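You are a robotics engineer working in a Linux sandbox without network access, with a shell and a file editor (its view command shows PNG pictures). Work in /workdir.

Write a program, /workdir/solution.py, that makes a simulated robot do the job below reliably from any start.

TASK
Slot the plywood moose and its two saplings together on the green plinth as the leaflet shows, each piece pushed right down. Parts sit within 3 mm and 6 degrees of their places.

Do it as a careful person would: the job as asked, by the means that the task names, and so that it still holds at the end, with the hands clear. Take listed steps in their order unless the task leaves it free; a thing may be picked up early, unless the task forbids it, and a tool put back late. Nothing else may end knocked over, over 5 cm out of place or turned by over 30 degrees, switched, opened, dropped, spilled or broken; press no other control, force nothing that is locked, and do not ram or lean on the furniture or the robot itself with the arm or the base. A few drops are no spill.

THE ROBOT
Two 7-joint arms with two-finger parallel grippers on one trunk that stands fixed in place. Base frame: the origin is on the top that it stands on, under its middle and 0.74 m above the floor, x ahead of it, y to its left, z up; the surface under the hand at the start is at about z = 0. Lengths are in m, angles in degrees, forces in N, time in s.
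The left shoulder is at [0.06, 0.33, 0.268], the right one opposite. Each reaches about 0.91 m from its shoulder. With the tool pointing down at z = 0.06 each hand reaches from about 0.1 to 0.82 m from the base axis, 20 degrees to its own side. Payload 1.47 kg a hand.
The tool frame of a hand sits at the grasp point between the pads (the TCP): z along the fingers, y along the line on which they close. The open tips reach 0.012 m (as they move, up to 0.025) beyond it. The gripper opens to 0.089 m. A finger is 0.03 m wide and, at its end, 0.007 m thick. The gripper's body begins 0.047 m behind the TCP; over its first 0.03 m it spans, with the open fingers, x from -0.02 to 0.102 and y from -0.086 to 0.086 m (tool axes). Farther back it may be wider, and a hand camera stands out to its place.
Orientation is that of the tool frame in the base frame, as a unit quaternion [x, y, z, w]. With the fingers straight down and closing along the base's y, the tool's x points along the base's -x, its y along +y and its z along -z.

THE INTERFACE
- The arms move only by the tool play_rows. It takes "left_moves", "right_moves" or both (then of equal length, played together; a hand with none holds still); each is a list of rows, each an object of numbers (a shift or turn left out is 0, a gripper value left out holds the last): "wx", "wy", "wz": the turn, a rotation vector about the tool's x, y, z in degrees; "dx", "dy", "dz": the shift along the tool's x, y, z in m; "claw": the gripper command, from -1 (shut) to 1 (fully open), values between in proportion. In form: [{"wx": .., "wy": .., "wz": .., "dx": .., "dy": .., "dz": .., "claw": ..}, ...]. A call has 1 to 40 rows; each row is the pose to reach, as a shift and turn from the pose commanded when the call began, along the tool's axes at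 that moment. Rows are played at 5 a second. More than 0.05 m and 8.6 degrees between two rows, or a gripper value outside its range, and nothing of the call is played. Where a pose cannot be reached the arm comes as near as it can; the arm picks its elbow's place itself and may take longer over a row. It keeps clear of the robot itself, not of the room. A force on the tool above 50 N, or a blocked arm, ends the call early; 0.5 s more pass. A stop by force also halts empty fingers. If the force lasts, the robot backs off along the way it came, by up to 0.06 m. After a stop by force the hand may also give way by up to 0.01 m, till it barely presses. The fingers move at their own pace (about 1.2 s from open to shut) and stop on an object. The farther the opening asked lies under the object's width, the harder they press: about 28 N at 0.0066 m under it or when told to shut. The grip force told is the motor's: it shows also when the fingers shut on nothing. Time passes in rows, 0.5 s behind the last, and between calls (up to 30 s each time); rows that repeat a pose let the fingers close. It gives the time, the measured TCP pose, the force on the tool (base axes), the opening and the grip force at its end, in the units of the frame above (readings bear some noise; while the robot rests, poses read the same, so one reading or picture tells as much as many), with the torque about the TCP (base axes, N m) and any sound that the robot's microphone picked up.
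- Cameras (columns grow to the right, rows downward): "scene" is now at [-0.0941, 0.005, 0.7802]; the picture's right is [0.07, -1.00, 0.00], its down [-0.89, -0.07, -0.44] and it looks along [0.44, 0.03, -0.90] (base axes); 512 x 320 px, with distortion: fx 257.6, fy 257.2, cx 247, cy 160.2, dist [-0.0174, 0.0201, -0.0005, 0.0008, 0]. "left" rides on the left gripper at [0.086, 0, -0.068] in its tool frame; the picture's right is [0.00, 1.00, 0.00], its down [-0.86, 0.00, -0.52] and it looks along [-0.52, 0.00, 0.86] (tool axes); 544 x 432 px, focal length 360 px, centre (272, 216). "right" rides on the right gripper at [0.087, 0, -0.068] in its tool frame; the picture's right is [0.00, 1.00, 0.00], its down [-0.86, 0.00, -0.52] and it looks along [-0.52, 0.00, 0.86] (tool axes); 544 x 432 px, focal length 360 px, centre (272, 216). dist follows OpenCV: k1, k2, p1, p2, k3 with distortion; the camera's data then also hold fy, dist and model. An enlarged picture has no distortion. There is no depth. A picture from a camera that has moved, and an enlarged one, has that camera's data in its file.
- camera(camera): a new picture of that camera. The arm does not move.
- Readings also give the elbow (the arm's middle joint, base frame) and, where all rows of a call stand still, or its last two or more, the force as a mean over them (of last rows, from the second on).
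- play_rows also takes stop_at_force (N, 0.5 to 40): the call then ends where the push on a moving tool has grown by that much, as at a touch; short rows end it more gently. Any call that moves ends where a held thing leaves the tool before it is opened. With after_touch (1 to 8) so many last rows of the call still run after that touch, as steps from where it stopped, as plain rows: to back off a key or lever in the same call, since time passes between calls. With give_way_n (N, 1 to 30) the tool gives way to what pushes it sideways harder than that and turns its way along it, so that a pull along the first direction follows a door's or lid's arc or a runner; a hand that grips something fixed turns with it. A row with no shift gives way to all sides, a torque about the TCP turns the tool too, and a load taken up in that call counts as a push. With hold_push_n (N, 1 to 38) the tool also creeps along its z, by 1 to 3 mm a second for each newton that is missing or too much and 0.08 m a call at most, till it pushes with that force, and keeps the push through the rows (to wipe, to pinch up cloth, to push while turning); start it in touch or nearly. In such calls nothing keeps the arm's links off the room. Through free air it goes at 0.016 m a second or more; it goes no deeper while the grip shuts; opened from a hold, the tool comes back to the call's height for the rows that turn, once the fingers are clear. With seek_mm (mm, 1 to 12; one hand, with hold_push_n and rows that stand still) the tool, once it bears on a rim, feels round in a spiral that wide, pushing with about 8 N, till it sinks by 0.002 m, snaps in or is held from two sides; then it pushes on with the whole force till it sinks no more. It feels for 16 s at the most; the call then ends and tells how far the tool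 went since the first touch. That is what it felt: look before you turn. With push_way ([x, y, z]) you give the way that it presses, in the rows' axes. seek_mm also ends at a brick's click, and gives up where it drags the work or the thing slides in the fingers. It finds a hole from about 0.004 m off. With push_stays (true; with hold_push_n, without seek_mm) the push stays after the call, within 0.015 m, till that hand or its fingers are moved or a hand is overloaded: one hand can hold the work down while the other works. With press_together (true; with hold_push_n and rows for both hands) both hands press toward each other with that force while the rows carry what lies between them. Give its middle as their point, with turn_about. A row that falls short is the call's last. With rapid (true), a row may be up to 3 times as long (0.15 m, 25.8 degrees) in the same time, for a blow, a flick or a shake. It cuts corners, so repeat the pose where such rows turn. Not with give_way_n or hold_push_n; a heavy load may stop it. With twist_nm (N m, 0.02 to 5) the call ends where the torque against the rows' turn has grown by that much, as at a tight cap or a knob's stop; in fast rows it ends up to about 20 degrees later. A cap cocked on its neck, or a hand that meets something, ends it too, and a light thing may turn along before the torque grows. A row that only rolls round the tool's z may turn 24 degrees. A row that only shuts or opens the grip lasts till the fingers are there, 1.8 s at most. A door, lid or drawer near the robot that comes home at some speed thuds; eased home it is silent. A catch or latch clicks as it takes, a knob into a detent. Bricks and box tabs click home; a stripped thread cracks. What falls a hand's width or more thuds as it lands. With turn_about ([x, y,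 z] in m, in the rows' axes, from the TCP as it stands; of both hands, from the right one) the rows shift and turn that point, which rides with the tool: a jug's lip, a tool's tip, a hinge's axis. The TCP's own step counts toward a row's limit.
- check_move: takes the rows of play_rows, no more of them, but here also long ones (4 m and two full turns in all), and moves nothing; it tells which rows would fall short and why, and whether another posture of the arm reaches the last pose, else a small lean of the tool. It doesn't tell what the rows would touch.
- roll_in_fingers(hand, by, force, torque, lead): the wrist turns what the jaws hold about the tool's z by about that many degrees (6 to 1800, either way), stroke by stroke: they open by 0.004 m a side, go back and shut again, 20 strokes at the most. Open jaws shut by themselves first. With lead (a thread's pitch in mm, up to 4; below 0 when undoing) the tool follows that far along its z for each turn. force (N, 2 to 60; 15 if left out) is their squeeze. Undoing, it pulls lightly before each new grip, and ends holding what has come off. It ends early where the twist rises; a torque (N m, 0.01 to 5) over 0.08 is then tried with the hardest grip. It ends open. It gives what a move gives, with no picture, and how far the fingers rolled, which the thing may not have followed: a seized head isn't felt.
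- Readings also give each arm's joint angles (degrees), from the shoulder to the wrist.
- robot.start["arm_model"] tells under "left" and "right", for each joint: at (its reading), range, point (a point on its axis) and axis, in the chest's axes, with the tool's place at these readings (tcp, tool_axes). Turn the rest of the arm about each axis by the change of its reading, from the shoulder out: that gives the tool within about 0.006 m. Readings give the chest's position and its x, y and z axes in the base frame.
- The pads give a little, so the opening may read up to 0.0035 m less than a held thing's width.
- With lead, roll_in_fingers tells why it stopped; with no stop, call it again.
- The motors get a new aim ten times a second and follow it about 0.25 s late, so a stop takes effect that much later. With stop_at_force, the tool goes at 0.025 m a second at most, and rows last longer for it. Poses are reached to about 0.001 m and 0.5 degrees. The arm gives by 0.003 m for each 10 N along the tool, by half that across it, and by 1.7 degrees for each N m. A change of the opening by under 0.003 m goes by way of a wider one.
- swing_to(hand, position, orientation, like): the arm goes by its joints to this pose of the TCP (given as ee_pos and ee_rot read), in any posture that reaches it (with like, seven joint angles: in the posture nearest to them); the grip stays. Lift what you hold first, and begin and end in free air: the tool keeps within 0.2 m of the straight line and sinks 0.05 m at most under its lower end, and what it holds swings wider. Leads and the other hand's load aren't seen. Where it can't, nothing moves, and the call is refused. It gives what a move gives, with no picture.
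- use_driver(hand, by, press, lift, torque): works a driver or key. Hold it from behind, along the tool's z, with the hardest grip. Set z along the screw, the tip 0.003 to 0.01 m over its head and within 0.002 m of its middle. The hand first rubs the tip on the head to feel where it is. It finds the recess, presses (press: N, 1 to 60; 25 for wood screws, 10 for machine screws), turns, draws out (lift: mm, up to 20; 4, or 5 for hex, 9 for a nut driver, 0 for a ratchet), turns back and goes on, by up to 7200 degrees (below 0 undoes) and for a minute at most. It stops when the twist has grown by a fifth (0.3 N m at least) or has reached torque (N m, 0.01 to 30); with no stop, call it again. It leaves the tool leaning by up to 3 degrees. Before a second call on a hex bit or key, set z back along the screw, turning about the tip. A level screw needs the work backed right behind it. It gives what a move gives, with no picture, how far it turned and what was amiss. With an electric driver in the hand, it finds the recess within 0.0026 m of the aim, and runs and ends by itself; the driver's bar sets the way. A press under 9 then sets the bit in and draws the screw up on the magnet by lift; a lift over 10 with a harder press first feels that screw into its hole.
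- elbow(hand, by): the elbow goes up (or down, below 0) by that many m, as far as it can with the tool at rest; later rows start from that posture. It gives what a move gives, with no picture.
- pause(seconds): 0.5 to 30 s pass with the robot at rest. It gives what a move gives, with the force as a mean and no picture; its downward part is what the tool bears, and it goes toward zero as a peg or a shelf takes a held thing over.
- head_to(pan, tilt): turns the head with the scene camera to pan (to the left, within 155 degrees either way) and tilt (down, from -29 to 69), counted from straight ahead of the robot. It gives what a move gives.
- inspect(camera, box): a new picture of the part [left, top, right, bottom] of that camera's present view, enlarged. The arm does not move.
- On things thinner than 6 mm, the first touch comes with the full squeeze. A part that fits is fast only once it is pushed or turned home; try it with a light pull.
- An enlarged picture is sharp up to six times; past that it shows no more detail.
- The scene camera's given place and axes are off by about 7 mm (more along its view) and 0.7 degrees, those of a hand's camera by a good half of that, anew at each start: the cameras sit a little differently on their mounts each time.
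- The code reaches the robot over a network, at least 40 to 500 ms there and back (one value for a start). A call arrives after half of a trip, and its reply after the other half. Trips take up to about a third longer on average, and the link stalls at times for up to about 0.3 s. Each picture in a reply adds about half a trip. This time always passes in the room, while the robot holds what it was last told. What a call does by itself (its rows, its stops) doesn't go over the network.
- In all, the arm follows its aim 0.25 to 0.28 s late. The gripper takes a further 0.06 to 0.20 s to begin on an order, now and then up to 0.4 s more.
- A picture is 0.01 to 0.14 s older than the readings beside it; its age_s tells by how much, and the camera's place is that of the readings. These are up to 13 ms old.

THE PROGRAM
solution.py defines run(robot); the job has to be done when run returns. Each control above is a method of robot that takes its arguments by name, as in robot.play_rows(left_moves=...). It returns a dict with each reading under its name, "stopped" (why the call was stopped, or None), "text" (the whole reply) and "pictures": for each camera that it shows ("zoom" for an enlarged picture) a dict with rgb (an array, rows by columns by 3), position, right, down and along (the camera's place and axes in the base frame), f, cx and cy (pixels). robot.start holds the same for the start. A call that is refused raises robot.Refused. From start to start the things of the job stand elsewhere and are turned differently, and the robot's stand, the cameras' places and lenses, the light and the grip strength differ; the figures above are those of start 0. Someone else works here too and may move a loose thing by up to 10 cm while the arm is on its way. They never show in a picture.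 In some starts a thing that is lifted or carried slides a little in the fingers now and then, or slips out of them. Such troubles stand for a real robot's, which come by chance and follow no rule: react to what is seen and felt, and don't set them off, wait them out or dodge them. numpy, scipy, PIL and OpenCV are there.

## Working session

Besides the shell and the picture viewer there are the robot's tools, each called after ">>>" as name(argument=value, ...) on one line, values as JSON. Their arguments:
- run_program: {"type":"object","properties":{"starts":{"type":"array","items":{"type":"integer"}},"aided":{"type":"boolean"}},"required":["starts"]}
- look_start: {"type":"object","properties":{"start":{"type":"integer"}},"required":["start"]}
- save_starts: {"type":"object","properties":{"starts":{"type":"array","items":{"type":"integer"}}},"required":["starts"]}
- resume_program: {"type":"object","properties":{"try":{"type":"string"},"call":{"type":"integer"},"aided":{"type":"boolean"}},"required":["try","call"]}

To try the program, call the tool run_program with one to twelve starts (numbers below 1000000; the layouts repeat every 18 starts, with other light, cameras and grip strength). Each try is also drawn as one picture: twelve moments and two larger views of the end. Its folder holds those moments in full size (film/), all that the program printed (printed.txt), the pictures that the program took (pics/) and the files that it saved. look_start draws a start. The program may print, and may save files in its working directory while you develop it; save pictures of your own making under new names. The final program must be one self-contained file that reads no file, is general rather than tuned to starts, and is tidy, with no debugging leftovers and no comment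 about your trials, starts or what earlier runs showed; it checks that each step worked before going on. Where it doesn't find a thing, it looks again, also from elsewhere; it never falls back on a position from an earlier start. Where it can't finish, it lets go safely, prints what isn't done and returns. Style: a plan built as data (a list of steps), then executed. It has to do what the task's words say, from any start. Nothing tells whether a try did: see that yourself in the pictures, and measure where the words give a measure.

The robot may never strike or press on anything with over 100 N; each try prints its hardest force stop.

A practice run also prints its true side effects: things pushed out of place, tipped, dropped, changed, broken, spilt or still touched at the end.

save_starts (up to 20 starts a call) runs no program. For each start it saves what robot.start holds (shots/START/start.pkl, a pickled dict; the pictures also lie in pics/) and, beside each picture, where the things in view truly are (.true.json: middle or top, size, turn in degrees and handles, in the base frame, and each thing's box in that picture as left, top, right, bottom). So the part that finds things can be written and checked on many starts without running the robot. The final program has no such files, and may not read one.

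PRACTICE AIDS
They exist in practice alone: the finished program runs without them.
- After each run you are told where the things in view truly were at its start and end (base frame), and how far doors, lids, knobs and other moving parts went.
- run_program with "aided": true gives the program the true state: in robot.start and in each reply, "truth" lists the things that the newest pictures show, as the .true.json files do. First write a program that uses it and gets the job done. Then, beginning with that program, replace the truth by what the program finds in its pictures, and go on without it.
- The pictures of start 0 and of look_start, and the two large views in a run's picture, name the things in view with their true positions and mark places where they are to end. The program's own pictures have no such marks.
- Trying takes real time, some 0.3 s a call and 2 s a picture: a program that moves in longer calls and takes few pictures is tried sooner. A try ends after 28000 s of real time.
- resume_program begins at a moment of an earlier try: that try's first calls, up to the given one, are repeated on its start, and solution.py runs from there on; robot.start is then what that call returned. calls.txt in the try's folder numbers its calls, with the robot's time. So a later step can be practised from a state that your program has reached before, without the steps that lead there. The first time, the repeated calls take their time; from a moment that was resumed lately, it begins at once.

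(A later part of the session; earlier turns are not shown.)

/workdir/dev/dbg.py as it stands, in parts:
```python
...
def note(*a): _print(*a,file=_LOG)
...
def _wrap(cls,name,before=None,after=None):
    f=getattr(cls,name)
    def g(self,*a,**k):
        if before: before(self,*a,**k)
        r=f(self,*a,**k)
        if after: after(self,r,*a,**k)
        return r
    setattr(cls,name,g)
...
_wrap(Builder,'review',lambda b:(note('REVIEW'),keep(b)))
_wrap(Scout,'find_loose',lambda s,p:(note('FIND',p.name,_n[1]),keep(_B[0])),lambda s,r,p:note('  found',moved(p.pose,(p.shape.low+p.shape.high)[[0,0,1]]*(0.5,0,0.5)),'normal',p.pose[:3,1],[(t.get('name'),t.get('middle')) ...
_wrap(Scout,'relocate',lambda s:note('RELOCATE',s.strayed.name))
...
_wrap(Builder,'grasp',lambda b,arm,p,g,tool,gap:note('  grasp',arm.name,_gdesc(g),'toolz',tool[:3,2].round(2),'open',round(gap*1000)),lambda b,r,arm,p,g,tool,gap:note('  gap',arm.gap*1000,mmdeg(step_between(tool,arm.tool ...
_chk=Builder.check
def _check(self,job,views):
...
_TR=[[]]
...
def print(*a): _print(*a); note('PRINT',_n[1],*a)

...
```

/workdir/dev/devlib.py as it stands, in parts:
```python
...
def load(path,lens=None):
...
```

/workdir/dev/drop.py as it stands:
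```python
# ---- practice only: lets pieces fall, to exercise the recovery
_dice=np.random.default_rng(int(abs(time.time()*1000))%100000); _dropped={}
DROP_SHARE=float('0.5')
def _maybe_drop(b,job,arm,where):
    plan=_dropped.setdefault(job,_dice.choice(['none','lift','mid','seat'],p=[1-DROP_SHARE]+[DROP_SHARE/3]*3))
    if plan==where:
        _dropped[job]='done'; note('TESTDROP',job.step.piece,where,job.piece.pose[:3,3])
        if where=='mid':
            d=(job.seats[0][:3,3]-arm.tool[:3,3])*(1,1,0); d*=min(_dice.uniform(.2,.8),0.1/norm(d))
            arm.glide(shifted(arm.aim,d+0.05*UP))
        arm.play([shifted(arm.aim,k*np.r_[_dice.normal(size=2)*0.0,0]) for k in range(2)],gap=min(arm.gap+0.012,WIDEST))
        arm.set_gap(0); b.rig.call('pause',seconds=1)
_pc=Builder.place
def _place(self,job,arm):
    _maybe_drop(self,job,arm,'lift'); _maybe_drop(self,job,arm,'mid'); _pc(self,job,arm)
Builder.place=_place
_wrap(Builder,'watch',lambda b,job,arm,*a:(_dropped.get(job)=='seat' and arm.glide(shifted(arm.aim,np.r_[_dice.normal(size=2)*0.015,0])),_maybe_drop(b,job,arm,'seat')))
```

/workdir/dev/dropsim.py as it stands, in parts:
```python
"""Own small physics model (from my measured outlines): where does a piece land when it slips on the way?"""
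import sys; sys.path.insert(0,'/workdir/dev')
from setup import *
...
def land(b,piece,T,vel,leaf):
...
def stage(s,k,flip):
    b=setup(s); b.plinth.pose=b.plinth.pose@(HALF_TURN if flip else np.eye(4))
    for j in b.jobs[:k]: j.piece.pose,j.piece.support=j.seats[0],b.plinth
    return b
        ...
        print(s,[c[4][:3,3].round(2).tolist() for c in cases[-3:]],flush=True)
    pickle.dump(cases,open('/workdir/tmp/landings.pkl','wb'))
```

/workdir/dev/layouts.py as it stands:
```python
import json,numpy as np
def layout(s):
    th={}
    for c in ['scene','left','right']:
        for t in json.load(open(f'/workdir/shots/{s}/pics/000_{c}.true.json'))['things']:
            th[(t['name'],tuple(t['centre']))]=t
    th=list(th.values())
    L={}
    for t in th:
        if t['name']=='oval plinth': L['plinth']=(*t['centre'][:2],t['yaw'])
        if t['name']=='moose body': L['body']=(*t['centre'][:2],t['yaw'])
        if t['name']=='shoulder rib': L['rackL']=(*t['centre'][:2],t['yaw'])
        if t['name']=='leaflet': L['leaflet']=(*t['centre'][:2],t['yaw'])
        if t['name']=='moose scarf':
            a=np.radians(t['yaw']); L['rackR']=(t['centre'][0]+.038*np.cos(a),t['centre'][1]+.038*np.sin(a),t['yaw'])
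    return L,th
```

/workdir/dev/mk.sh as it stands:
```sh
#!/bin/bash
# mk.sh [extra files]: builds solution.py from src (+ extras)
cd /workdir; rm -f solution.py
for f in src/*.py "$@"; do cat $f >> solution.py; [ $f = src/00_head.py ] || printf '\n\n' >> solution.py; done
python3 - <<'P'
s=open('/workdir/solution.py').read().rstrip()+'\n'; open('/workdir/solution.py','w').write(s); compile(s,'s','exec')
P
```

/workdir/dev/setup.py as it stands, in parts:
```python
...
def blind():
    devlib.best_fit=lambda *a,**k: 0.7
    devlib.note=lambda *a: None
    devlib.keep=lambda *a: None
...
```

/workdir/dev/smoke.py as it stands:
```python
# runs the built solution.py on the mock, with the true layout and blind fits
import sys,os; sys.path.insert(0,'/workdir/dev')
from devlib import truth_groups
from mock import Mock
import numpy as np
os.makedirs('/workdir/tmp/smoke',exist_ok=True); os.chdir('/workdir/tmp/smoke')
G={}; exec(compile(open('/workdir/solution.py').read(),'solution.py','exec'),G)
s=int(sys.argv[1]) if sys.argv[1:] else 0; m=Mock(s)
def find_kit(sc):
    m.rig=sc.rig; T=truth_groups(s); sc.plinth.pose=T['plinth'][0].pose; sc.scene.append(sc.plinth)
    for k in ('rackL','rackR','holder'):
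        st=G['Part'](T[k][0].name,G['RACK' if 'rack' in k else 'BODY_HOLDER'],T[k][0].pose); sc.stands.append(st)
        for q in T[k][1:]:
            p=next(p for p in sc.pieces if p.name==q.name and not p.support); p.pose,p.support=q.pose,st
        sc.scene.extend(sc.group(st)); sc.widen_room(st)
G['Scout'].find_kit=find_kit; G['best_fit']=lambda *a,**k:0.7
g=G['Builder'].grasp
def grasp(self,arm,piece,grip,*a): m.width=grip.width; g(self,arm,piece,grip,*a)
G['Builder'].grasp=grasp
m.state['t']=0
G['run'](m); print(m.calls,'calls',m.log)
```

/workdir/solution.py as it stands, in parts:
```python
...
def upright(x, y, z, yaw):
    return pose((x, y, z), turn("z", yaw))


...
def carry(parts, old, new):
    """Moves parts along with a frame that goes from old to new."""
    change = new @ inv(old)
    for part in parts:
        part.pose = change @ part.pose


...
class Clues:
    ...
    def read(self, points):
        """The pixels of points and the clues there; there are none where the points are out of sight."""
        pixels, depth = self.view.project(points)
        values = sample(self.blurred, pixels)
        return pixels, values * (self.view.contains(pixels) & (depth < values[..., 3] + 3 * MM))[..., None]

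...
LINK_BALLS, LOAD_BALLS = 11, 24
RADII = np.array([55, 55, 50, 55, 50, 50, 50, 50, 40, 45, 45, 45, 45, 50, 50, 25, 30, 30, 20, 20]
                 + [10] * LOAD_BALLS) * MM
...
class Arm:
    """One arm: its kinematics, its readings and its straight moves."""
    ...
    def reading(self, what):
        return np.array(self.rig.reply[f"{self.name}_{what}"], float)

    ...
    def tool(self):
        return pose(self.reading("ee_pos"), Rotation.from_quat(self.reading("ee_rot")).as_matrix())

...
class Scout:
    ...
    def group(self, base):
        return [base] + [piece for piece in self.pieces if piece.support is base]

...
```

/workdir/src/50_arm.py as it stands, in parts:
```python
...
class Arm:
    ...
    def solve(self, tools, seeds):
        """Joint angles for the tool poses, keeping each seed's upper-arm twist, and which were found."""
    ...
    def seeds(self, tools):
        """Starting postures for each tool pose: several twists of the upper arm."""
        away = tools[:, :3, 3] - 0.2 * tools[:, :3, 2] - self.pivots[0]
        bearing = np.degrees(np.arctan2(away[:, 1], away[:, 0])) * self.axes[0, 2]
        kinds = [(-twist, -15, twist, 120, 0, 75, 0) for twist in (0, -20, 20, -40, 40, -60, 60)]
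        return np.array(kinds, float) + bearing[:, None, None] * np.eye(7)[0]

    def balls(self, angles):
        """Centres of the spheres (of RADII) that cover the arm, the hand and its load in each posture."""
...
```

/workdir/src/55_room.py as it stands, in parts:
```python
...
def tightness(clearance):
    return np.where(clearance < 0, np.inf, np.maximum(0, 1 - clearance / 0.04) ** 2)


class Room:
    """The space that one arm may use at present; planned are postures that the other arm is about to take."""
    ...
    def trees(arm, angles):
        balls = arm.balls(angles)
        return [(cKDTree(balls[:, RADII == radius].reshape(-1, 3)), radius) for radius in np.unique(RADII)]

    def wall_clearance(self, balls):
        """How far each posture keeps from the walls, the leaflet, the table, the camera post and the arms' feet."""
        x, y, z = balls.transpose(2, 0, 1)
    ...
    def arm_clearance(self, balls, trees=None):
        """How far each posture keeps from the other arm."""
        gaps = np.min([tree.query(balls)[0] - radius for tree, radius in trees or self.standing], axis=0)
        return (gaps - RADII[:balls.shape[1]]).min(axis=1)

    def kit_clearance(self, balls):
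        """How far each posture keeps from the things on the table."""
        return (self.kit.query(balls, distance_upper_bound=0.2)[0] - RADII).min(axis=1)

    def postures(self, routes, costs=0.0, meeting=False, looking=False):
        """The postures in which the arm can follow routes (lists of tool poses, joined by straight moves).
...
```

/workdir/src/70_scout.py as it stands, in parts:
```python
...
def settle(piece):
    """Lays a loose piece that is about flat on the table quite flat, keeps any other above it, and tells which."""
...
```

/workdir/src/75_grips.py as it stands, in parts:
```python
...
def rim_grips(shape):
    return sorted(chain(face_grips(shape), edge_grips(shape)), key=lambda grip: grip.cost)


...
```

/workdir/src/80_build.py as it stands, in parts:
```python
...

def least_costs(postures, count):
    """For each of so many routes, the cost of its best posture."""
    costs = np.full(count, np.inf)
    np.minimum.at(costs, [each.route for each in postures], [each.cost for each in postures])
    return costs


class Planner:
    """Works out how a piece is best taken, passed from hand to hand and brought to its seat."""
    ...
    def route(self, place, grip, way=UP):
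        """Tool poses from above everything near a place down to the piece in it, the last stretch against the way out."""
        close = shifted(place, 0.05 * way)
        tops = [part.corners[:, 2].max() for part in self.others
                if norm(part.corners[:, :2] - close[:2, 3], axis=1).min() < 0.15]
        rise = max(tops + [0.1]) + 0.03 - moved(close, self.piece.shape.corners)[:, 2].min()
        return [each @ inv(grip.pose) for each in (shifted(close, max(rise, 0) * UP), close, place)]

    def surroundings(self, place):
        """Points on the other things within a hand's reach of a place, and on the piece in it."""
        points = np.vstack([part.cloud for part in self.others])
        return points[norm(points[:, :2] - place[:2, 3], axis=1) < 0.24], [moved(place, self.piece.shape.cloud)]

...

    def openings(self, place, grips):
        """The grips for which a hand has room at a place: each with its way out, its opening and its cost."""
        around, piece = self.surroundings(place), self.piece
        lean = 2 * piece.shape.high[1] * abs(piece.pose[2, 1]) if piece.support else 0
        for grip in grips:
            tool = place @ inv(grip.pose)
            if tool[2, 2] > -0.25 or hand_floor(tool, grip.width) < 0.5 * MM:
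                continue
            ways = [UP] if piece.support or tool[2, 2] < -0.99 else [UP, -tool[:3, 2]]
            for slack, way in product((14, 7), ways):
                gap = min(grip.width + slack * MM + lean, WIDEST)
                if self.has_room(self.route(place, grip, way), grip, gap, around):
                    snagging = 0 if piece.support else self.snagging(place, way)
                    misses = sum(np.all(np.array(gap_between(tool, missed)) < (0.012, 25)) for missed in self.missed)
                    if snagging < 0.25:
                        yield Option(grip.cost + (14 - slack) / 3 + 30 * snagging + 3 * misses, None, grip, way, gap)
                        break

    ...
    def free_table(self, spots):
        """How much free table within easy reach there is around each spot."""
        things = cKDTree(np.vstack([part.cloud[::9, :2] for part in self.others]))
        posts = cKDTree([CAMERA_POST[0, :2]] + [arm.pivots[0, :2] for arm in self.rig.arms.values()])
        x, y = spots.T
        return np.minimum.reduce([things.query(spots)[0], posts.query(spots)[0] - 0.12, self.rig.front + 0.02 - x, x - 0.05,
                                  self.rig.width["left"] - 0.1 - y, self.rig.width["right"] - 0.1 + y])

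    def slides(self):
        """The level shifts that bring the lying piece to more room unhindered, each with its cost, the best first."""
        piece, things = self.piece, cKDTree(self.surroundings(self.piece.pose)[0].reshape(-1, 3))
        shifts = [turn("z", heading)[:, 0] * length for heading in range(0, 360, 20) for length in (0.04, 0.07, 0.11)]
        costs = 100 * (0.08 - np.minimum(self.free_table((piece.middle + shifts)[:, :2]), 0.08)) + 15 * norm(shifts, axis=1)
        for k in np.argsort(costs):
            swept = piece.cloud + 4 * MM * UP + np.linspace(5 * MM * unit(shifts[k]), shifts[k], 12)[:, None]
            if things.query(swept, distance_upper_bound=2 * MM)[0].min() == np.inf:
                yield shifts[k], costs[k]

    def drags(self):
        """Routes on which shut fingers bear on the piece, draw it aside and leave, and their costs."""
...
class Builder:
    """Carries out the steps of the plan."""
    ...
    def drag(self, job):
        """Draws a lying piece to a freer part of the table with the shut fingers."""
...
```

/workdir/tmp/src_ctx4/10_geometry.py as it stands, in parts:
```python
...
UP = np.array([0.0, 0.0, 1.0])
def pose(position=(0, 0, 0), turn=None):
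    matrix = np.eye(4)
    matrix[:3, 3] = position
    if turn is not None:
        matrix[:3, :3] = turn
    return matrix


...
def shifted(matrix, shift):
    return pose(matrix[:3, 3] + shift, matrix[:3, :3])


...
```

```bash
cd /workdir; cat > tmp/t7.py <<'E'
import sys; sys.path.insert(0,'/workdir/dev')
from dropsim import *
from layouts import layout
blind()
cases=pickle.load(open('/workdir/tmp/landings.pkl','rb'))
def why(b,routes):
    routes=np.array(routes)
    for a in b.rig.arms.values():
        room=Room(b.rig,a); T=routes[:,2]; seeds=a.seeds(T); n=np.repeat(np.arange(len(T)),7)
        ang,found=a.solve(T[n],seeds.reshape(-1,7)); m=np.minimum(ang-a.limits[:,0],a.limits[:,1]-ang)+(0,0,0,5,0,0,-5)
        ok=found&(m.min(1)>7); balls=a.balls(ang[ok]) if ok.any() else None
        print('  ',a.name,'found',found.sum(),'inlimits',ok.sum(),'wall',(room.wall_clearance(balls)>0).sum() if ok.any() else 0,'armclear',((room.wall_clearance(balls)>0)&(room.arm_clearance(balls)>0.015)).sum() if ok.any() else 0,'postures',len(room.postures(routes)))
for n in (45,82):
    s,k,flip,kind,E=cases[n]
    b=stage(s,k,flip); job=b.jobs[k]; p=job.piece; p.pose,p.support=E,None; settle(p)
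    b.drag(job); p.pose=land(b,p,shifted(p.pose,0.002*UP),np.zeros(6),layout(s)[0]['leaflet']); settle(p); b.scene.append(p)
    print(n,p.middle,p.pose[2,1],b.rig.front,b.rig.width)
    ops=list(job.openings(p.pose,job.tops+rim_grips(p.shape))); print(' openings',len(ops))
    if ops: why(b,[job.route(p.pose,o.grip,o.way) for o in ops]); 
    r,c=job.drags(); print(' drags',[(np.round(x[0][:2],2),round(x[1],1)) for x in islice(job.slides(),12)]); why(b,r)
E
python3 tmp/t7.py
```

```text
45 [ 0.366 -0.253  0.003] 1.0 0.4 {'left': np.float64(0.4702), 'right': np.float64(0.6291696088278846)}
 openings 11
   left found 28 inlimits 28 wall 0 armclear 0 postures 0
   right found 77 inlimits 72 wall 0 armclear 0 postures 0
 drags [(array([0.01, 0.04]), np.float64(4.4)), (array([-0.1 ,  0.04]), np.float64(4.5)), (array([-0.11,  0.  ]), np.float64(4.9)), (array([-0.01,  0.04]), np.float64(5.1)), (array([0.02, 0.03]), np.float64(5.2)), (array([-0.08,  0.07]), np.float64(6.2)), (array([-0.02,  0.03]), np.float64(6.2)), (array([ 0.03, -0.03]), np.float64(6.2)), (array([0.03, 0.03]), np.float64(6.2)), (array([ 0.04, -0.01]), np.float64(6.9)), (array([0.04, 0.01]), np.float64(6.9)), (array([-0.03,  0.03]), np.float64(7.0))]
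   left found 1299 inlimits 1288 wall 25 armclear 0 postures 0
   right found 2877 inlimits 2458 wall 262 armclear 262 postures 0
82 [0.171 0.408 0.003] -1.0000000000000002 0.4434472862994253 {'left': np.float64(0.781), 'right': np.float64(0.4701)}
 openings 9
   left found 63 inlimits 0 wall 0 armclear 0 postures 0
   right found 0 inlimits 0 wall 0 armclear 0 postures 0
 drags [(array([-0.02, -0.03]), np.float64(10.5)), (array([-0.04, -0.01]), np.float64(10.8)), (array([-0.03, -0.03]), np.float64(11.0)), (array([-0.04, -0.06]), np.float64(13.2)), (array([-0.11,  0.  ]), np.float64(13.9)), (array([-0.07, -0.02]), np.float64(14.0)), (array([-0.05, -0.04]), np.float64(14.4)), (array([-0.06, -0.1 ]), np.float64(15.8)), (array([-0.1 , -0.04]), np.float64(17.5)), (array([-0.08, -0.07]), np.float64(18.9))]
   left found 1919 inlimits 244 wall 124 armclear 124 postures 0
   right found 1503 inlimits 1425 wall 0 armclear 0 postures 0
```

```bash
cd /workdir; cat >> tmp/t7.py <<'E'
    for L in range(1,7): print('   len',L,[len(Room(b.rig,a).postures([x[:L] for x in r])) for a in b.rig.arms.values()],[a.gap for a in b.rig.arms.values()])
E
python3 tmp/t7.py | grep len
```

```text
   len 1 [548, 997] [0.089, 0.006]
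   len 2 [177, 489] [0.089, 0.006]
   len 3 [0, 205] [0.089, 0.006]
   len 4 [0, 0] [0.089, 0.006]
   len 5 [0, 0] [0.089, 0.006]
   len 6 [0, 0] [0.089, 0.006]
   len 1 [372, 0] [0.006, 0.0887]
   len 2 [169, 0] [0.006, 0.0887]
   len 3 [69, 0] [0.006, 0.0887]
   len 4 [0, 0] [0.006, 0.0887]
   len 5 [0, 0] [0.006, 0.0887]
   len 6 [0, 0] [0.006, 0.0887]
```

```bash
cd /workdir; python3 - <<'E'
def sub(f,a,b,n=1):
    s=open(f).read(); assert s.count(a)==n,(f,a,s.count(a)); open(f,'w').write(s.replace(a,b))
sub('src/80_build.py','self.rig.front + 0.02 - x, x - 0.05,','self.rig.front - x, x - 0.05,')
sub('src/80_build.py',"self.surroundings(self.piece.pose)[0].reshape(-1, 3)","self.surroundings(self.piece.pose)[0]")
sub('src/80_build.py','''        points = np.vstack([part.cloud for part in self.others])''','''        points = np.vstack([part.cloud for part in self.others])''')
sub('dev/dbg.py',"[(t.get('name'),t.get('middle')) for t in _TR[0] if p.name[:3] in str(t.get('name'))]","[np.round(t.get('centre'),3).tolist() for t in _TR[0] if p.name[:3] in str(t.get('name'))]")
sub('dev/dbg.py',"_chk=Builder.check","""_sg=Arm.set_gap
def _set_gap(self,gap):
    _sg(self,gap)
    if gap==0: note('    shut to',round(self.gap*1000,1),self.reading('contact_force'))
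Arm.set_gap=_set_gap
_wrap(Arm,'bear_down',None,lambda a,r,goal,*x,**k:a.held or note('    bore down',a.name,a.tool[:3,3],'toolz',a.tool[:3,2].round(2),'off',(a.tool[:3,3]-goal[:3,3])*1000,a.reading('contact_force'),r))
_chk=Builder.check""")
sub('dev/drop.py','d+0.05*UP','d+0.02*UP')
open('dev/drop.py','a').write('''
_forced=set(); FORCE_DRAG=float('0.6')
_tk=Planner.takings
def _takings(self):
    if self.piece.is_loose and abs(self.piece.pose[2,1])>0.4 and self not in _forced:
        _forced.add(self)
        if _dice.random()<FORCE_DRAG: note('TESTFORCEDRAG'); return []
    return _tk(self)
Planner.takings=_takings
_faked={}
def _fake(b,job,base,key):
    if _faked.setdefault(key,_dice.integers(11))==b.jobs.index(job) and base is not None:
        _faked[key]=-1; a=_dice.uniform(0,6.28); d=_dice.uniform(.03,.06)*np.array([np.cos(a),np.sin(a),0])
        note('TESTFAKEMOVE',base.name,base.pose[:3,3],d); carry(b.scout.group(base),base.pose,shifted(base.pose,d)@upright(0,0,0,_dice.normal()*8))
_wrap(Builder,'fetch',lambda b,job:job.piece.support and _fake(b,job,job.piece.support,'stand'))
_wrap(Builder,'place',lambda b,job,arm:_fake(b,job,b.plinth,'plinth'))
''')
E
grep -n "surroundings(" src/80_build.py; dev/mk.sh dev/dbg.py && python3 dev/smoke.py 3 && dev/mk.sh dev/dbg.py dev/drop.py && sed -i 's/^DROP_SHARE=.*/DROP_SHARE=0.35/' solution.py; python3 -m pyflakes solution.py 2>&1 | head
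```

```text
73:    def surroundings(self, place):
88:        routes, costs, around = [], [], self.surroundings(self.seats[0])
117:        around, piece = self.surroundings(place), self.piece
156:        piece, things = self.piece, cKDTree(self.surroundings(self.piece.pose)[0])
167:        around, grips = self.surroundings(place), []
173:            beyond = self.surroundings(shifted(place, shift))[0], []
All pieces are in place.
329 calls []
python3.13: No module named pyflakes
```

```bash
cd /workdir; python3 - <<'E'
def sub(f,a,b,n=1):
    s=open(f).read(); assert s.count(a)==n,(f,a,s.count(a)); open(f,'w').write(s.replace(a,b))
f='src/55_room.py'
sub(f,'''distance_upper_bound=0.2)[0] - RADII).min(axis=1)''','''distance_upper_bound=0.2)[0] - RADII[:balls.shape[1]]).min(axis=1)''')
sub(f,'''            balls = arm.balls(angles)
            crowding += tightness(self.arm_clearance(balls[:, :LINK_BALLS + 2] if meeting and k else balls, self.planned) - 0.015)
            cost += tightness(self.wall_clearance(balls)) + tightness(self.kit_clearance(balls) if k == 0 else 1)
''','''            balls = arm.balls(angles)
            aloof = balls[:, :LINK_BALLS + 2] if k else balls
            crowding += tightness(self.arm_clearance(aloof if meeting else balls, self.planned) - 0.015)
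            cost += tightness(self.wall_clearance(balls)) + tightness(self.kit_clearance(aloof))
''')
E
dev/mk.sh dev/dbg.py && python3 dev/smoke.py 10 && dev/mk.sh dev/dbg.py dev/drop.py && sed -i 's/^DROP_SHARE=.*/DROP_SHARE=0.35/' solution.py
```

```text
All pieces are in place.
333 calls []
```

>>> run_program(starts=[3,10,15,17], aided=true)

```text
start 3: the program ran to its end; ended at 1567 s after 752 calls; force stops 1, the hardest at 50 N; side effects: none; picture: runs/019_start3/film.png
truly, at the start (base frame, m): oval plinth middle [0.227, -0.009, 0.011], turned 49.0 degrees; leg piece middle [0.199, 0.222, 0.064], turned -100.0 degrees; belly rib middle [0.212, 0.301, 0.046], turned -100.0 degrees; belly rib middle [0.193, 0.189, 0.046], turned -100.0 degrees; shoulder rib middle [0.206, 0.263, 0.055], turned -100.0 degrees; moose scarf middle [0.311, -0.248, 0.043], turned -99.0 degrees; antler piece middle [0.293, -0.36, 0.056], turned -99.0 degrees; moose muzzle middle [0.299, -0.323, 0.038], turned -99.0 degrees; fir sapling middle [0.317, -0.21, 0.044], turned -99.0 degrees; fir sapling middle [0.305, -0.285, 0.044], turned -99.0 degrees; moose body middle [0.427, -0.102, 0.055], turned -78.0 degrees; slotted holder middle [0.305, -0.285, 0.013], turned -99.0 degrees; narrow slotted holder middle [0.421, -0.076, 0.013], turned -78.0 degrees; leaflet middle [0.576, -0.062, 0.133], turned -90.0 degrees; slotted holder middle [0.206, 0.263, 0.013], turned -100.0 degrees; road deck middle [0.34, -0.515, 0.007], turned 2.0 degrees
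truly, at the end (base frame, m): oval plinth middle [0.227, -0.011, 0.011], turned 49.0 degrees; leg piece middle [0.27, 0.037, 0.062], turned -131.0 degrees; leg piece middle [0.185, -0.059, 0.062], turned -131.0 degrees; belly rib middle [0.227, -0.011, 0.118], turned -132.0 degrees; belly rib middle [0.248, 0.013, 0.118], turned -132.0 degrees; shoulder rib middle [0.206, -0.035, 0.121], turned 49.0 degrees; moose scarf middle [0.166, -0.08, 0.141], turned -131.0 degrees; antler piece middle [0.145, -0.103, 0.176], turned 48.0 degrees; moose muzzle middle [0.122, -0.129, 0.144], turned -132.0 degrees; fir sapling middle [0.205, 0.03, 0.042], turned 139.0 degrees; fir sapling middle [0.249, -0.051, 0.042], turned -41.0 degrees; moose body middle [0.196, -0.046, 0.123], turned -132.0 degrees; slotted holder middle [0.206, 0.263, 0.013], turned -100.0 degrees
sapling: the sapling slipped out of the fingers
belly rib: the rack is not where it was
shoulder rib: the shoulder rib slipped out of the fingers
shoulder rib: the shoulder rib is caught
scarf: the scarf slipped out of the fingers
antlers: the right arm finds no clear way
antlers: the plinth is not where it was
All pieces are in place.

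start 10: the program ran to its end; ended at 917 s after 487 calls; force stops 0; side effects: none; picture: runs/019_start10/film.png
truly, at the start (base frame, m): oval plinth middle [0.219, 0.015, 0.011], turned 128.0 degrees; leg piece middle [0.43, 0.329, 0.064], turned -112.0 degrees; leg piece middle [0.387, 0.223, 0.064], turned -112.0 degrees; belly rib middle [0.417, 0.297, 0.046], turned -112.0 degrees; belly rib middle [0.374, 0.192, 0.046], turned -112.0 degrees; shoulder rib middle [0.403, 0.262, 0.055], turned -112.0 degrees; moose scarf middle [0.282, -0.273, 0.043], turned -79.0 degrees; antler piece middle [0.304, -0.385, 0.056], turned -79.0 degrees; moose muzzle middle [0.297, -0.347, 0.038], turned -79.0 degrees; fir sapling middle [0.274, -0.236, 0.044], turned -79.0 degrees; fir sapling middle [0.289, -0.31, 0.044], turned -79.0 degrees; moose body middle [0.438, -0.013, 0.055], turned -75.0 degrees; narrow slotted holder middle [0.431, 0.013, 0.013], turned -75.0 degrees; leaflet middle [0.604, 0.05, 0.133], turned -89.0 degrees; slotted holder middle [0.403, 0.262, 0.013], turned -112.0 degrees; slotted holder middle [0.289, -0.31, 0.013], turned -79.0 degrees
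truly, at the end (base frame, m): oval plinth middle [0.217, 0.014, 0.011], turned 129.0 degrees; leg piece middle [0.178, 0.064, 0.062], turned 129.0 degrees; leg piece middle [0.257, -0.036, 0.062], turned 129.0 degrees; belly rib middle [0.217, 0.014, 0.118], turned 129.0 degrees; belly rib middle [0.198, 0.039, 0.118], turned 129.0 degrees; shoulder rib middle [0.237, -0.011, 0.121], turned 129.0 degrees; moose scarf middle [0.275, -0.058, 0.141], turned -51.0 degrees; antler piece middle [0.295, -0.083, 0.176], turned -51.0 degrees; moose muzzle middle [0.316, -0.11, 0.144], turned 129.0 degrees; fir sapling middle [0.174, 0.0, 0.042], turned 39.0 degrees; fir sapling middle [0.261, 0.028, 0.042], turned 39.0 degrees; moose body middle [0.246, -0.023, 0.123], turned -51.0 degrees; narrow slotted holder middle [0.43, 0.013, 0.013], turned -75.0 degrees; slotted holder middle [0.404, 0.264, 0.013], turned -111.0 degrees; leaflet middle [0.604, 0.05, 0.133], turned -89.0 degrees
sapling: the rack is not where it was
belly rib: the belly rib slipped out of the fingers
scarf: the plinth is not where it was
muzzle: the muzzle slipped out of the fingers
All pieces are in place.

start 15: the program ran to its end; ended at 1292 s after 682 calls; force stops 0; side effects: none; picture: runs/019_start15/film.png
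truly, at the start (base frame, m): oval plinth middle [0.21, -0.065, 0.011], turned -104.0 degrees; leg piece middle [0.295, 0.3, 0.064], turned -103.0 degrees; leg piece middle [0.27, 0.189, 0.064], turned -103.0 degrees; belly rib middle [0.287, 0.267, 0.046], turned -103.0 degrees; belly rib middle [0.262, 0.156, 0.046], turned -103.0 degrees; shoulder rib middle [0.279, 0.23, 0.055], turned -103.0 degrees; moose scarf middle [0.319, -0.293, 0.043], turned -89.0 degrees; antler piece middle [0.32, -0.407, 0.056], turned -89.0 degrees; moose muzzle middle [0.32, -0.369, 0.038], turned -89.0 degrees; fir sapling middle [0.319, -0.255, 0.044], turned -89.0 degrees; fir sapling middle [0.32, -0.331, 0.044], turned -89.0 degrees; moose body middle [0.371, -0.039, 0.055], turned -87.0 degrees; leaflet middle [0.528, -0.105, 0.133], turned -92.0 degrees; narrow slotted holder middle [0.37, -0.013, 0.013], turned -87.0 degrees; slotted holder middle [0.32, -0.331, 0.013], turned -89.0 degrees; road deck middle [0.29, -0.565, 0.007], turned 2.0 degrees
truly, at the end (base frame, m): oval plinth middle [0.208, -0.066, 0.011], turned -105.0 degrees; leg piece middle [0.225, -0.004, 0.062], turned -105.0 degrees; leg piece middle [0.191, -0.127, 0.062], turned -105.0 degrees; belly rib middle [0.208, -0.066, 0.118], turned -105.0 degrees; belly rib middle [0.217, -0.035, 0.118], turned -105.0 degrees; shoulder rib middle [0.2, -0.097, 0.121], turned 74.0 degrees; moose scarf middle [0.184, -0.154, 0.141], turned 75.0 degrees; antler piece middle [0.176, -0.185, 0.176], turned -105.0 degrees; moose muzzle middle [0.167, -0.218, 0.144], turned -105.0 degrees; fir sapling middle [0.17, -0.039, 0.042], turned -16.0 degrees; fir sapling middle [0.245, -0.092, 0.042], turned 165.0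 degrees; moose body middle [0.196, -0.111, 0.123], turned -105.0 degrees; slotted holder middle [0.32, -0.332, 0.013], turned -90.0 degrees; slotted holder middle [0.279, 0.23, 0.013], turned -103.0 degrees; road deck middle [0.29, -0.565, 0.007], turned 2.0 degrees
sapling: the sapling slipped out of the fingers
leg: the leg slipped out of the fingers
leg: the leg slipped out of the fingers
belly rib: the rack is not where it was
shoulder rib: the shoulder rib slipped out of the fingers
scarf: the scarf slipped out of the fingers
antlers: the antlers slipped out of the fingers
antlers: the plinth is not where it was
All pieces are in place.

start 17: the program ran to its end; ended at 1078 s after 408 calls; force stops 0; side effects: none; picture: runs/019_start17/film.png
truly, at the start (base frame, m): oval plinth middle [0.198, 0.002, 0.011], turned -24.0 degrees; leg piece middle [0.26, 0.312, 0.064], turned -78.0 degrees; leg piece middle [0.284, 0.201, 0.064], turned -78.0 degrees; belly rib middle [0.267, 0.279, 0.046], turned -78.0 degrees; belly rib middle [0.291, 0.168, 0.046], turned -78.0 degrees; shoulder rib middle [0.275, 0.242, 0.055], turned -78.0 degrees; moose scarf middle [0.371, -0.269, 0.043], turned -77.0 degrees; antler piece middle [0.396, -0.38, 0.056], turned -77.0 degrees; moose muzzle middle [0.388, -0.343, 0.038], turned -77.0 degrees; fir sapling middle [0.363, -0.232, 0.044], turned -77.0 degrees; fir sapling middle [0.379, -0.306, 0.044], turned -77.0 degrees; moose body middle [0.399, -0.034, 0.055], turned -88.0 degrees; leaflet middle [0.589, -0.023, 0.133], turned -94.0 degrees; slotted holder middle [0.379, -0.306, 0.013], turned -77.0 degrees; narrow slotted holder middle [0.398, -0.008, 0.013], turned -88.0 degrees; slotted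 holder middle [0.275, 0.242, 0.013], turned -78.0 degrees
truly, at the end (base frame, m): oval plinth middle [0.198, 0.002, 0.011], turned -24.0 degrees; leg piece middle [0.139, 0.027, 0.062], turned 156.0 degrees; leg piece middle [0.256, -0.024, 0.062], turned -24.0 degrees; belly rib middle [0.267, 0.279, 0.046], turned -78.0 degrees; belly rib middle [0.291, 0.168, 0.046], turned -78.0 degrees; shoulder rib middle [0.274, 0.245, 0.055], turned -78.0 degrees; moose scarf middle [0.371, -0.269, 0.043], turned -77.0 degrees; antler piece middle [0.396, -0.38, 0.056], turned -77.0 degrees; moose muzzle middle [0.388, -0.343, 0.038], turned -77.0 degrees; fir sapling middle [0.166, -0.031, 0.042], turned -114.0 degrees; fir sapling middle [0.23, 0.035, 0.042], turned 66.0 degrees; moose body middle [0.254, 0.015, 0.065], turned -26.0 degrees; slotted holder middle [0.379, -0.306, 0.013], turned -77.0 degrees; slotted holder middle [0.275, 0.242, 0.013], turned -78.0 degrees
sapling: the rack is not where it was
leg: the leg slipped out of the fingers
body: the body slipped out of the fingers
body: no hand can take the body
body: no hand can take the body
body: no hand can take the body
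body: no hand can take the body
body: no hand can take the body
body: no hand can take the body
body: no hand can take the body
body: no hand can take the body
body: no hand can take the body
Stopped: the body could not be put in its place.
Not in place: body, belly rib, belly rib, shoulder rib, scarf, muzzle, antlers.
```

```bash
cd /workdir; for s in 3 10 15 17; do echo "=== $s"; grep -E 'TEST|^FIND|found|^DRAG|bore down|HAND_OVER|SET_DOWN|PRINT|RELOC|stopped|top=False|SOUND|RAISED' runs/019_start$s/log.txt | cut -c1-165; done
```

```text
=== 3
TESTDROP sapling seat [0.226 0.026 0.13 ]
  [107] SOUND heard: thud
  [108] RAISED play_rows the sapling slipped out of the fingers
PRINT 108 sapling: the sapling slipped out of the fingers
FIND sapling 108
  found [0.311 0.15  0.003] normal [ 0. -0. -1.] [[0.31, 0.15, 0.003], [0.249, -0.049, 0.042]]
  grasp left w42 c2.4 top=False tips=[-0.     1.8   15.842] z=[0. 1. 0.] toolz [-0.  0. -1.] open 56
HAND_OVER sapling [144] t=254
     ['stop_at_force'] stopped in row 9 (right h [ 0.3  0.3  9.6 -0.1 -0.4  0.2] [-0.2  0.8  0.2]
     ['stop_at_force'] stopped in row 7 (right h [ 0.4 -1.  12.3 -0.1  0.1 -0.1] [-0.7  0.5  0.3]
     ['hold_push_n', 'push_way'] stopped in row 5 (right h [ 0.4  1.2 -0.2 -0.2  0.1 -0.2] [ 0.  -0.1  1.7]
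     ['stop_at_force'] stopped in row 7 (left ha [ 0.4  0.4 12.2  0.2 -0.1 -0. ] [-0.3  0.   1.2]
     ['hold_push_n', 'push_way'] stopped in row 5 (left ha [ 0.6 -0.3 -0.3  1.1 -0.3  0.3] [ 0.1 -0.6  1.4]
TESTFAKEMOVE rack [ 0.206  0.263 -0.   ] [-0.033  0.01   0.   ]
PRINT 297 belly rib: the rack is not where it was
RELOCATE rack
TESTDROP shoulder rib seat [ 0.204 -0.062  0.196]
  [341] SOUND heard: thud
  [342] RAISED play_rows the shoulder rib slipped out of the fingers
PRINT 342 shoulder rib: the shoulder rib slipped out of the fingers
FIND shoulder rib 342
  found [ 0.44  -0.222  0.003] normal [0. 0. 1.] [[0.44, -0.222, 0.003]]
TESTFORCEDRAG
DRAG shoulder rib [366] t=649
    bore down right [ 0.436 -0.224  0.034] toolz [ 0.21 -0.37 -0.91] off [ 0.     0.33  -2.622] [-0.9  0.6  3.3] None
    bore down right [ 0.402 -0.284  0.034] toolz [ 0.21 -0.36 -0.91] off [0.5   0.322 0.1  ] [1.6 1.7 3. ] None
FIND shoulder rib 374
  found [ 0.423 -0.26   0.003] normal [-0. -0. -1.] [[0.423, -0.26, 0.003]]
DRAG shoulder rib [398] t=750
    bore down right [ 0.431 -0.263  0.034] toolz [ 0.21 -0.37 -0.91] off [ 0.94  -0.147 -2.522] [-1.7 -0.8  2.8] None
    bore down right [ 0.41  -0.297  0.034] toolz [ 0.21 -0.36 -0.91] off [-0.7    0.041  0.1  ] [1.3 1.4 4.2] None
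FIND shoulder rib 406
  found [ 0.412 -0.282  0.003] normal [0. 0. 1.] [[0.412, -0.282, 0.003]]
  grasp right w78 c5.3 top=False tips=[-4.748  3.33  49.089] z=[-0.17 -0.94  0.3 ] toolz [-0.18 -0.29 -0.94] open 89
  [439] stopped play_rows stopped in row 2 (right hand): the force on the tool passed its limit at 50 N (the readings are from after the stop); the commanded pose is
PRINT 440 shoulder rib: the shoulder rib is caught
FIND shoulder rib 442
  found [ 0.448 -0.306  0.003] normal [0. 0. 1.] [[0.448, -0.306, 0.003]]
DRAG shoulder rib [466] t=946
    bore down right [ 0.443 -0.304  0.03 ] toolz [ 0.  0. -1.] off [ 0.295 -0.062 -2.559] [-1.6  0.2  5.1] None
    bore down right [ 0.406 -0.318  0.03 ] toolz [ 0.  0. -1.] off [ 0.488 -0.319  0.2  ] [1.  1.1 3.8] None
FIND shoulder rib 474
  found [ 0.425 -0.316  0.003] normal [0. 0. 1.] [[0.425, -0.316, 0.003]]
DRAG shoulder rib [498] t=1052
    bore down right [ 0.42  -0.314  0.03 ] toolz [ 0. -0. -1.] off [ 0.822  0.385 -2.359] [ 0.3 -0.8  1.8] None
    bore down right [ 0.399 -0.28   0.03 ] toolz [-0. -0. -1.] off [-1.    -0.641 -0.1  ] [-0.2 -1.1  3.8] None
FIND shoulder rib 506
  found [ 0.416 -0.293  0.003] normal [0. 0. 1.] [[0.416, -0.293, 0.003]]
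  grasp right w78 c5.3 top=False tips=[-4.748  3.33  49.089] z=[-0.17 -0.94  0.3 ] toolz [-0.23 -0.25 -0.94] open 89
HAND_OVER shoulder rib [539] t=1193
  grasp left w6 c1.6 top=False tips=[24.539  0.    28.354] z=[-0.87 -0.    0.5 ] toolz [-0.45 -0.75 -0.48] open 20
HAND_OVER shoulder rib [551] t=1212
TESTDROP scarf mid [ 0.31  -0.248  0.13 ]
  [596] SOUND heard: thud
  [597] RAISED play_rows the scarf slipped out of the fingers
PRINT 597 scarf: the scarf slipped out of the fingers
FIND scarf 597
  found [ 0.245 -0.171  0.031] normal [0.218 0.976 0.006] [[0.245, -0.171, 0.031]]
TESTFAKEMOVE plinth [ 0.227 -0.011 -0.   ] [ 0.021 -0.054  0.   ]
PRINT 684 antlers: the right arm finds no clear way
HAND_OVER antlers [684] t=1441
  grasp left w6 c1.6 top=False tips=[19.917  0.    25.652] z=[-0.34  0.    0.94] toolz [-0.37 -0.9   0.21] open 20
HAND_OVER antlers [698] t=1466
PRINT 717 antlers: the plinth is not where it was
RELOCATE plinth
PRINT 752 All pieces are in place.
=== 10
TESTFAKEMOVE rack [ 0.289 -0.31  -0.   ] [0.012 0.028 0.   ]
PRINT 56 sapling: the rack is not where it was
RELOCATE rack
     ['stop_at_force'] stopped in row 6 (right h [-0.4  0.2 12.1 -0.1 -0.  -0. ] [-0.4 -0.6  0.4]
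     ['hold_push_n', 'push_way'] stopped in row 5 (right h [-0.2 -1.1 -0.5  0.3 -0.2 -0.1] [-0.4 -0.5  1. ]
     ['stop_at_force'] stopped in row 6 (left ha [-0.3 -0.5 11.6 -0.2  0.  -0.2] [-0.7  0.5 -1.3]
     ['stop_at_force'] stopped in row 6 (left ha [ 0.5 -0.4 12.6  0.1 -0.2  0.2] [-0.5  0.4 -0.6]
     ['hold_push_n', 'push_way'] stopped in row 5 (left ha [ 3.7  0.5  0.5  1.8 -1.3  0.1] [-0.2  0.4  0.6]
  [213] RAISED play_rows the belly rib slipped out of the fingers
PRINT 213 belly rib: the belly rib slipped out of the fingers
FIND belly rib 215
  found [0.376 0.193 0.046] normal [-0.353 -0.935 -0.001] [[0.418, 0.299, 0.046], [0.376, 0.193, 0.046]]
TESTFAKEMOVE plinth [0.218 0.014 0.   ] [ 0.051 -0.003  0.   ]
PRINT 346 scarf: the plinth is not where it was
RELOCATE plinth
TESTDROP muzzle seat [ 0.307 -0.122  0.202]
  [380] SOUND heard: thud
  [381] RAISED play_rows the muzzle slipped out of the fingers
PRINT 381 muzzle: the muzzle slipped out of the fingers
FIND muzzle 381
  found [ 0.216 -0.17   0.018] normal [ 0.542 -0.84  -0.009] [[0.216, -0.17, 0.018]]
  grasp left w6 c1.3 top=False tips=[ 6.415  0.    15.559] z=[-0.98 -0.   -0.17] toolz [-0.18 -0.11 -0.98] open 20
HAND_OVER muzzle [415] t=789
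  [486] t=914/1303 swing left [0.252 0.17  0.616] [ 14. -57.  20. 144.  34.  74. 132.] off 39.0 stopped (left hand): the arm was blocked (arm near the other arm); th
PRINT 487 All pieces are in place.
=== 15
TESTDROP sapling seat [ 0.26  -0.093  0.13 ]
  [61] SOUND heard: thud
  [62] RAISED play_rows the sapling slipped out of the fingers
PRINT 62 sapling: the sapling slipped out of the fingers
FIND sapling 62
  found [ 0.325 -0.028  0.013] normal [ 0.743  0.022 -0.669] [[0.319, -0.255, 0.044], [0.325, -0.028, 0.013]]
  grasp left w37 c2.7 top=False tips=[7.636 1.8   4.568] z=[ 0.  1. -0.] toolz [ 0.74  0.03 -0.67] open 51
HAND_OVER sapling [96] t=190
     ['stop_at_force'] stopped in row 7 (right h [ 0.8 -0.2 11.7  0.  -0.2  0.3] [-1.2 -0.4  0.6]
     ['hold_push_n', 'push_way'] stopped in row 5 (right h [-0.6  1.5 -0.7 -0.6 -0.7  0.1] [0.7 0.3 1.4]
     ['stop_at_force'] stopped in row 6 (right h [-1.  -0.5 11.9 -0.2  0.2 -0.2] [-0.3 -0.4  0.8]
     ['hold_push_n', 'push_way'] stopped in row 5 (right h [-0.  -0.1 -0.3 -0.1 -0.3 -0.2] [ 0.6 -0.8  1.4]
TESTDROP leg mid [0.272 0.194 0.146]
  [168] SOUND heard: thud
  [169] RAISED play_rows the leg slipped out of the fingers
PRINT 169 leg: the leg slipped out of the fingers
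FIND leg 169
  found [0.254 0.124 0.052] normal [-0.313 -0.95  -0.001] [[0.295, 0.3, 0.064], [0.254, 0.123, 0.052]]
     ['stop_at_force'] stopped in row 7 (left ha [-0.6  0.4 12.1 -0.   0.2 -0.2] [ 0.1  0.3 -0.1]
     ['hold_push_n', 'push_way'] stopped in row 5 (left ha [-3.3  0.9 -0.  -1.   1.8 -0.1] [-0.4  0.4  0.8]
TESTDROP leg mid [0.294 0.305 0.131]
  [235] RAISED play_rows the leg slipped out of the fingers
PRINT 235 leg: the leg slipped out of the fingers
FIND leg 235
  found [0.272 0.185 0.059] normal [0.141 0.579 0.803] [[0.271, 0.184, 0.06], [0.192, -0.127, 0.062]]
  grasp left w58 c3.6 top=False tips=[-0.    -2.358 17.962] z=[-0.   -0.77 -0.64] toolz [ 0.02  0.06 -1.  ] open 72
HAND_OVER leg [268] t=516
     ['stop_at_force'] stopped in row 8 (right h [ 0.3  1.  11.   0.1 -0.  -0.3] [-0.1 -0.2  0.3]
     ['hold_push_n', 'push_way'] stopped in row 5 (right h [-0.3 -0.9 -1.5  0.4  0.2  0.5] [-0.2 -0.9  1.6]
TESTFAKEMOVE rack [ 0.279  0.23  -0.001] [-0.04   0.012  0.   ]
PRINT 334 belly rib: the rack is not where it was
RELOCATE rack
TESTDROP shoulder rib lift [0.28  0.229 0.129]
  [412] SOUND heard: thud
  [413] RAISED play_rows the shoulder rib slipped out of the fingers
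PRINT 413 shoulder rib: the shoulder rib slipped out of the fingers
FIND shoulder rib 413
  [426] RAISED swing_to swing_to was refused: it found no way there; nothing moved
  found [0.274 0.31  0.029] normal [ 0.007  0.003 -1.   ] [[0.273, 0.309, 0.029]]
  grasp left w72 c2.2 top=False tips=[-0.     1.8   36.502] z=[0. 1. 0.] toolz [ 0. -0. -1.] open 86
HAND_OVER shoulder rib [447] t=840
TESTDROP scarf lift [ 0.321 -0.293  0.129]
  [488] SOUND heard: thud
  [489] RAISED play_rows the scarf slipped out of the fingers
PRINT 489 scarf: the scarf slipped out of the fingers
FIND scarf 489
  found [ 0.371 -0.386  0.027] normal [ 0.989 -0.15   0.001] [[0.37, -0.387, 0.027]]
  grasp right w6 c1.3 top=False tips=[12.949  0.    23.4  ] z=[-0.87 -0.    0.5 ] toolz [-0.02 -0.12 -0.99] open 20
HAND_OVER scarf [522] t=988
TESTFAKEMOVE plinth [ 0.21  -0.066 -0.001] [0.002 0.036 0.   ]
TESTDROP antlers mid [ 0.323 -0.408  0.13 ]
  [594] RAISED play_rows the antlers slipped out of the fingers
PRINT 594 antlers: the antlers slipped out of the fingers
FIND antlers 594
  found [ 0.373 -0.318  0.058] normal [0.007 1.    0.002] [[0.372, -0.318, 0.058]]
  grasp right w6 c2.4 top=False tips=[-64.033  -0.     68.763] z=[ 0.98  0.   -0.17] toolz [ 0.32  0.   -0.95] open 20
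HAND_OVER antlers [627] t=1185
PRINT 646 antlers: the plinth is not where it was
RELOCATE plinth
PRINT 682 All pieces are in place.
=== 17
TESTFAKEMOVE rack [ 0.379 -0.306 -0.   ] [ 0.051 -0.015  0.   ]
PRINT 80 sapling: the rack is not where it was
RELOCATE rack
TESTDROP leg lift [0.283 0.205 0.146]
  [121] SOUND heard: thud
  [122] RAISED play_rows the leg slipped out of the fingers
PRINT 122 leg: the leg slipped out of the fingers
FIND leg 122
  found [0.274 0.228 0.072] normal [-0.179  0.866 -0.467] [[0.26, 0.312, 0.064], [0.274, 0.228, 0.072]]
  grasp left w58 c2.7 top=False tips=[-0.     6.87  27.358] z=[ 0.    0.94 -0.34] toolz [-0.11  0.66 -0.74] open 72
HAND_OVER leg [155] t=338
     ['stop_at_force'] stopped in row 7 (left ha [-0.5  0.2 12.1  0.   0.   0.1] [-0.3  1.1  0.2]
     ['hold_push_n', 'push_way'] stopped in row 5 (left ha [ 0.7  0.8 -0.2 -0.5 -0.  -0.2] [-0.4  0.8  0.2]
TESTDROP body seat [0.21  0.033 0.143]
  [232] SOUND heard: thud
  [233] RAISED play_rows the body slipped out of the fingers
PRINT 233 body: the body slipped out of the fingers
FIND body 233
  found [ 0.447 -0.802  0.102] normal [-1.    -0.001 -0.008] [[0.254, 0.015, 0.065]]
DRAG body [406] t=1058
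PRINT 406 body: no hand can take the body
DRAG body [406] t=1058
PRINT 406 body: no hand can take the body
DRAG body [406] t=1058
PRINT 406 body: no hand can take the body
DRAG body [406] t=1058
PRINT 406 body: no hand can take the body
DRAG body [406] t=1058
PRINT 406 body: no hand can take the body
DRAG body [406] t=1058
PRINT 406 body: no hand can take the body
DRAG body [406] t=1058
PRINT 406 body: no hand can take the body
DRAG body [406] t=1058
PRINT 406 body: no hand can take the body
DRAG body [406] t=1058
PRINT 406 body: no hand can take the body
PRINT 406 Stopped: the body could not be put in its place.
PRINT 408 Not in place: body, belly rib, belly rib, shoulder rib, scarf, muzzle, antlers.
```

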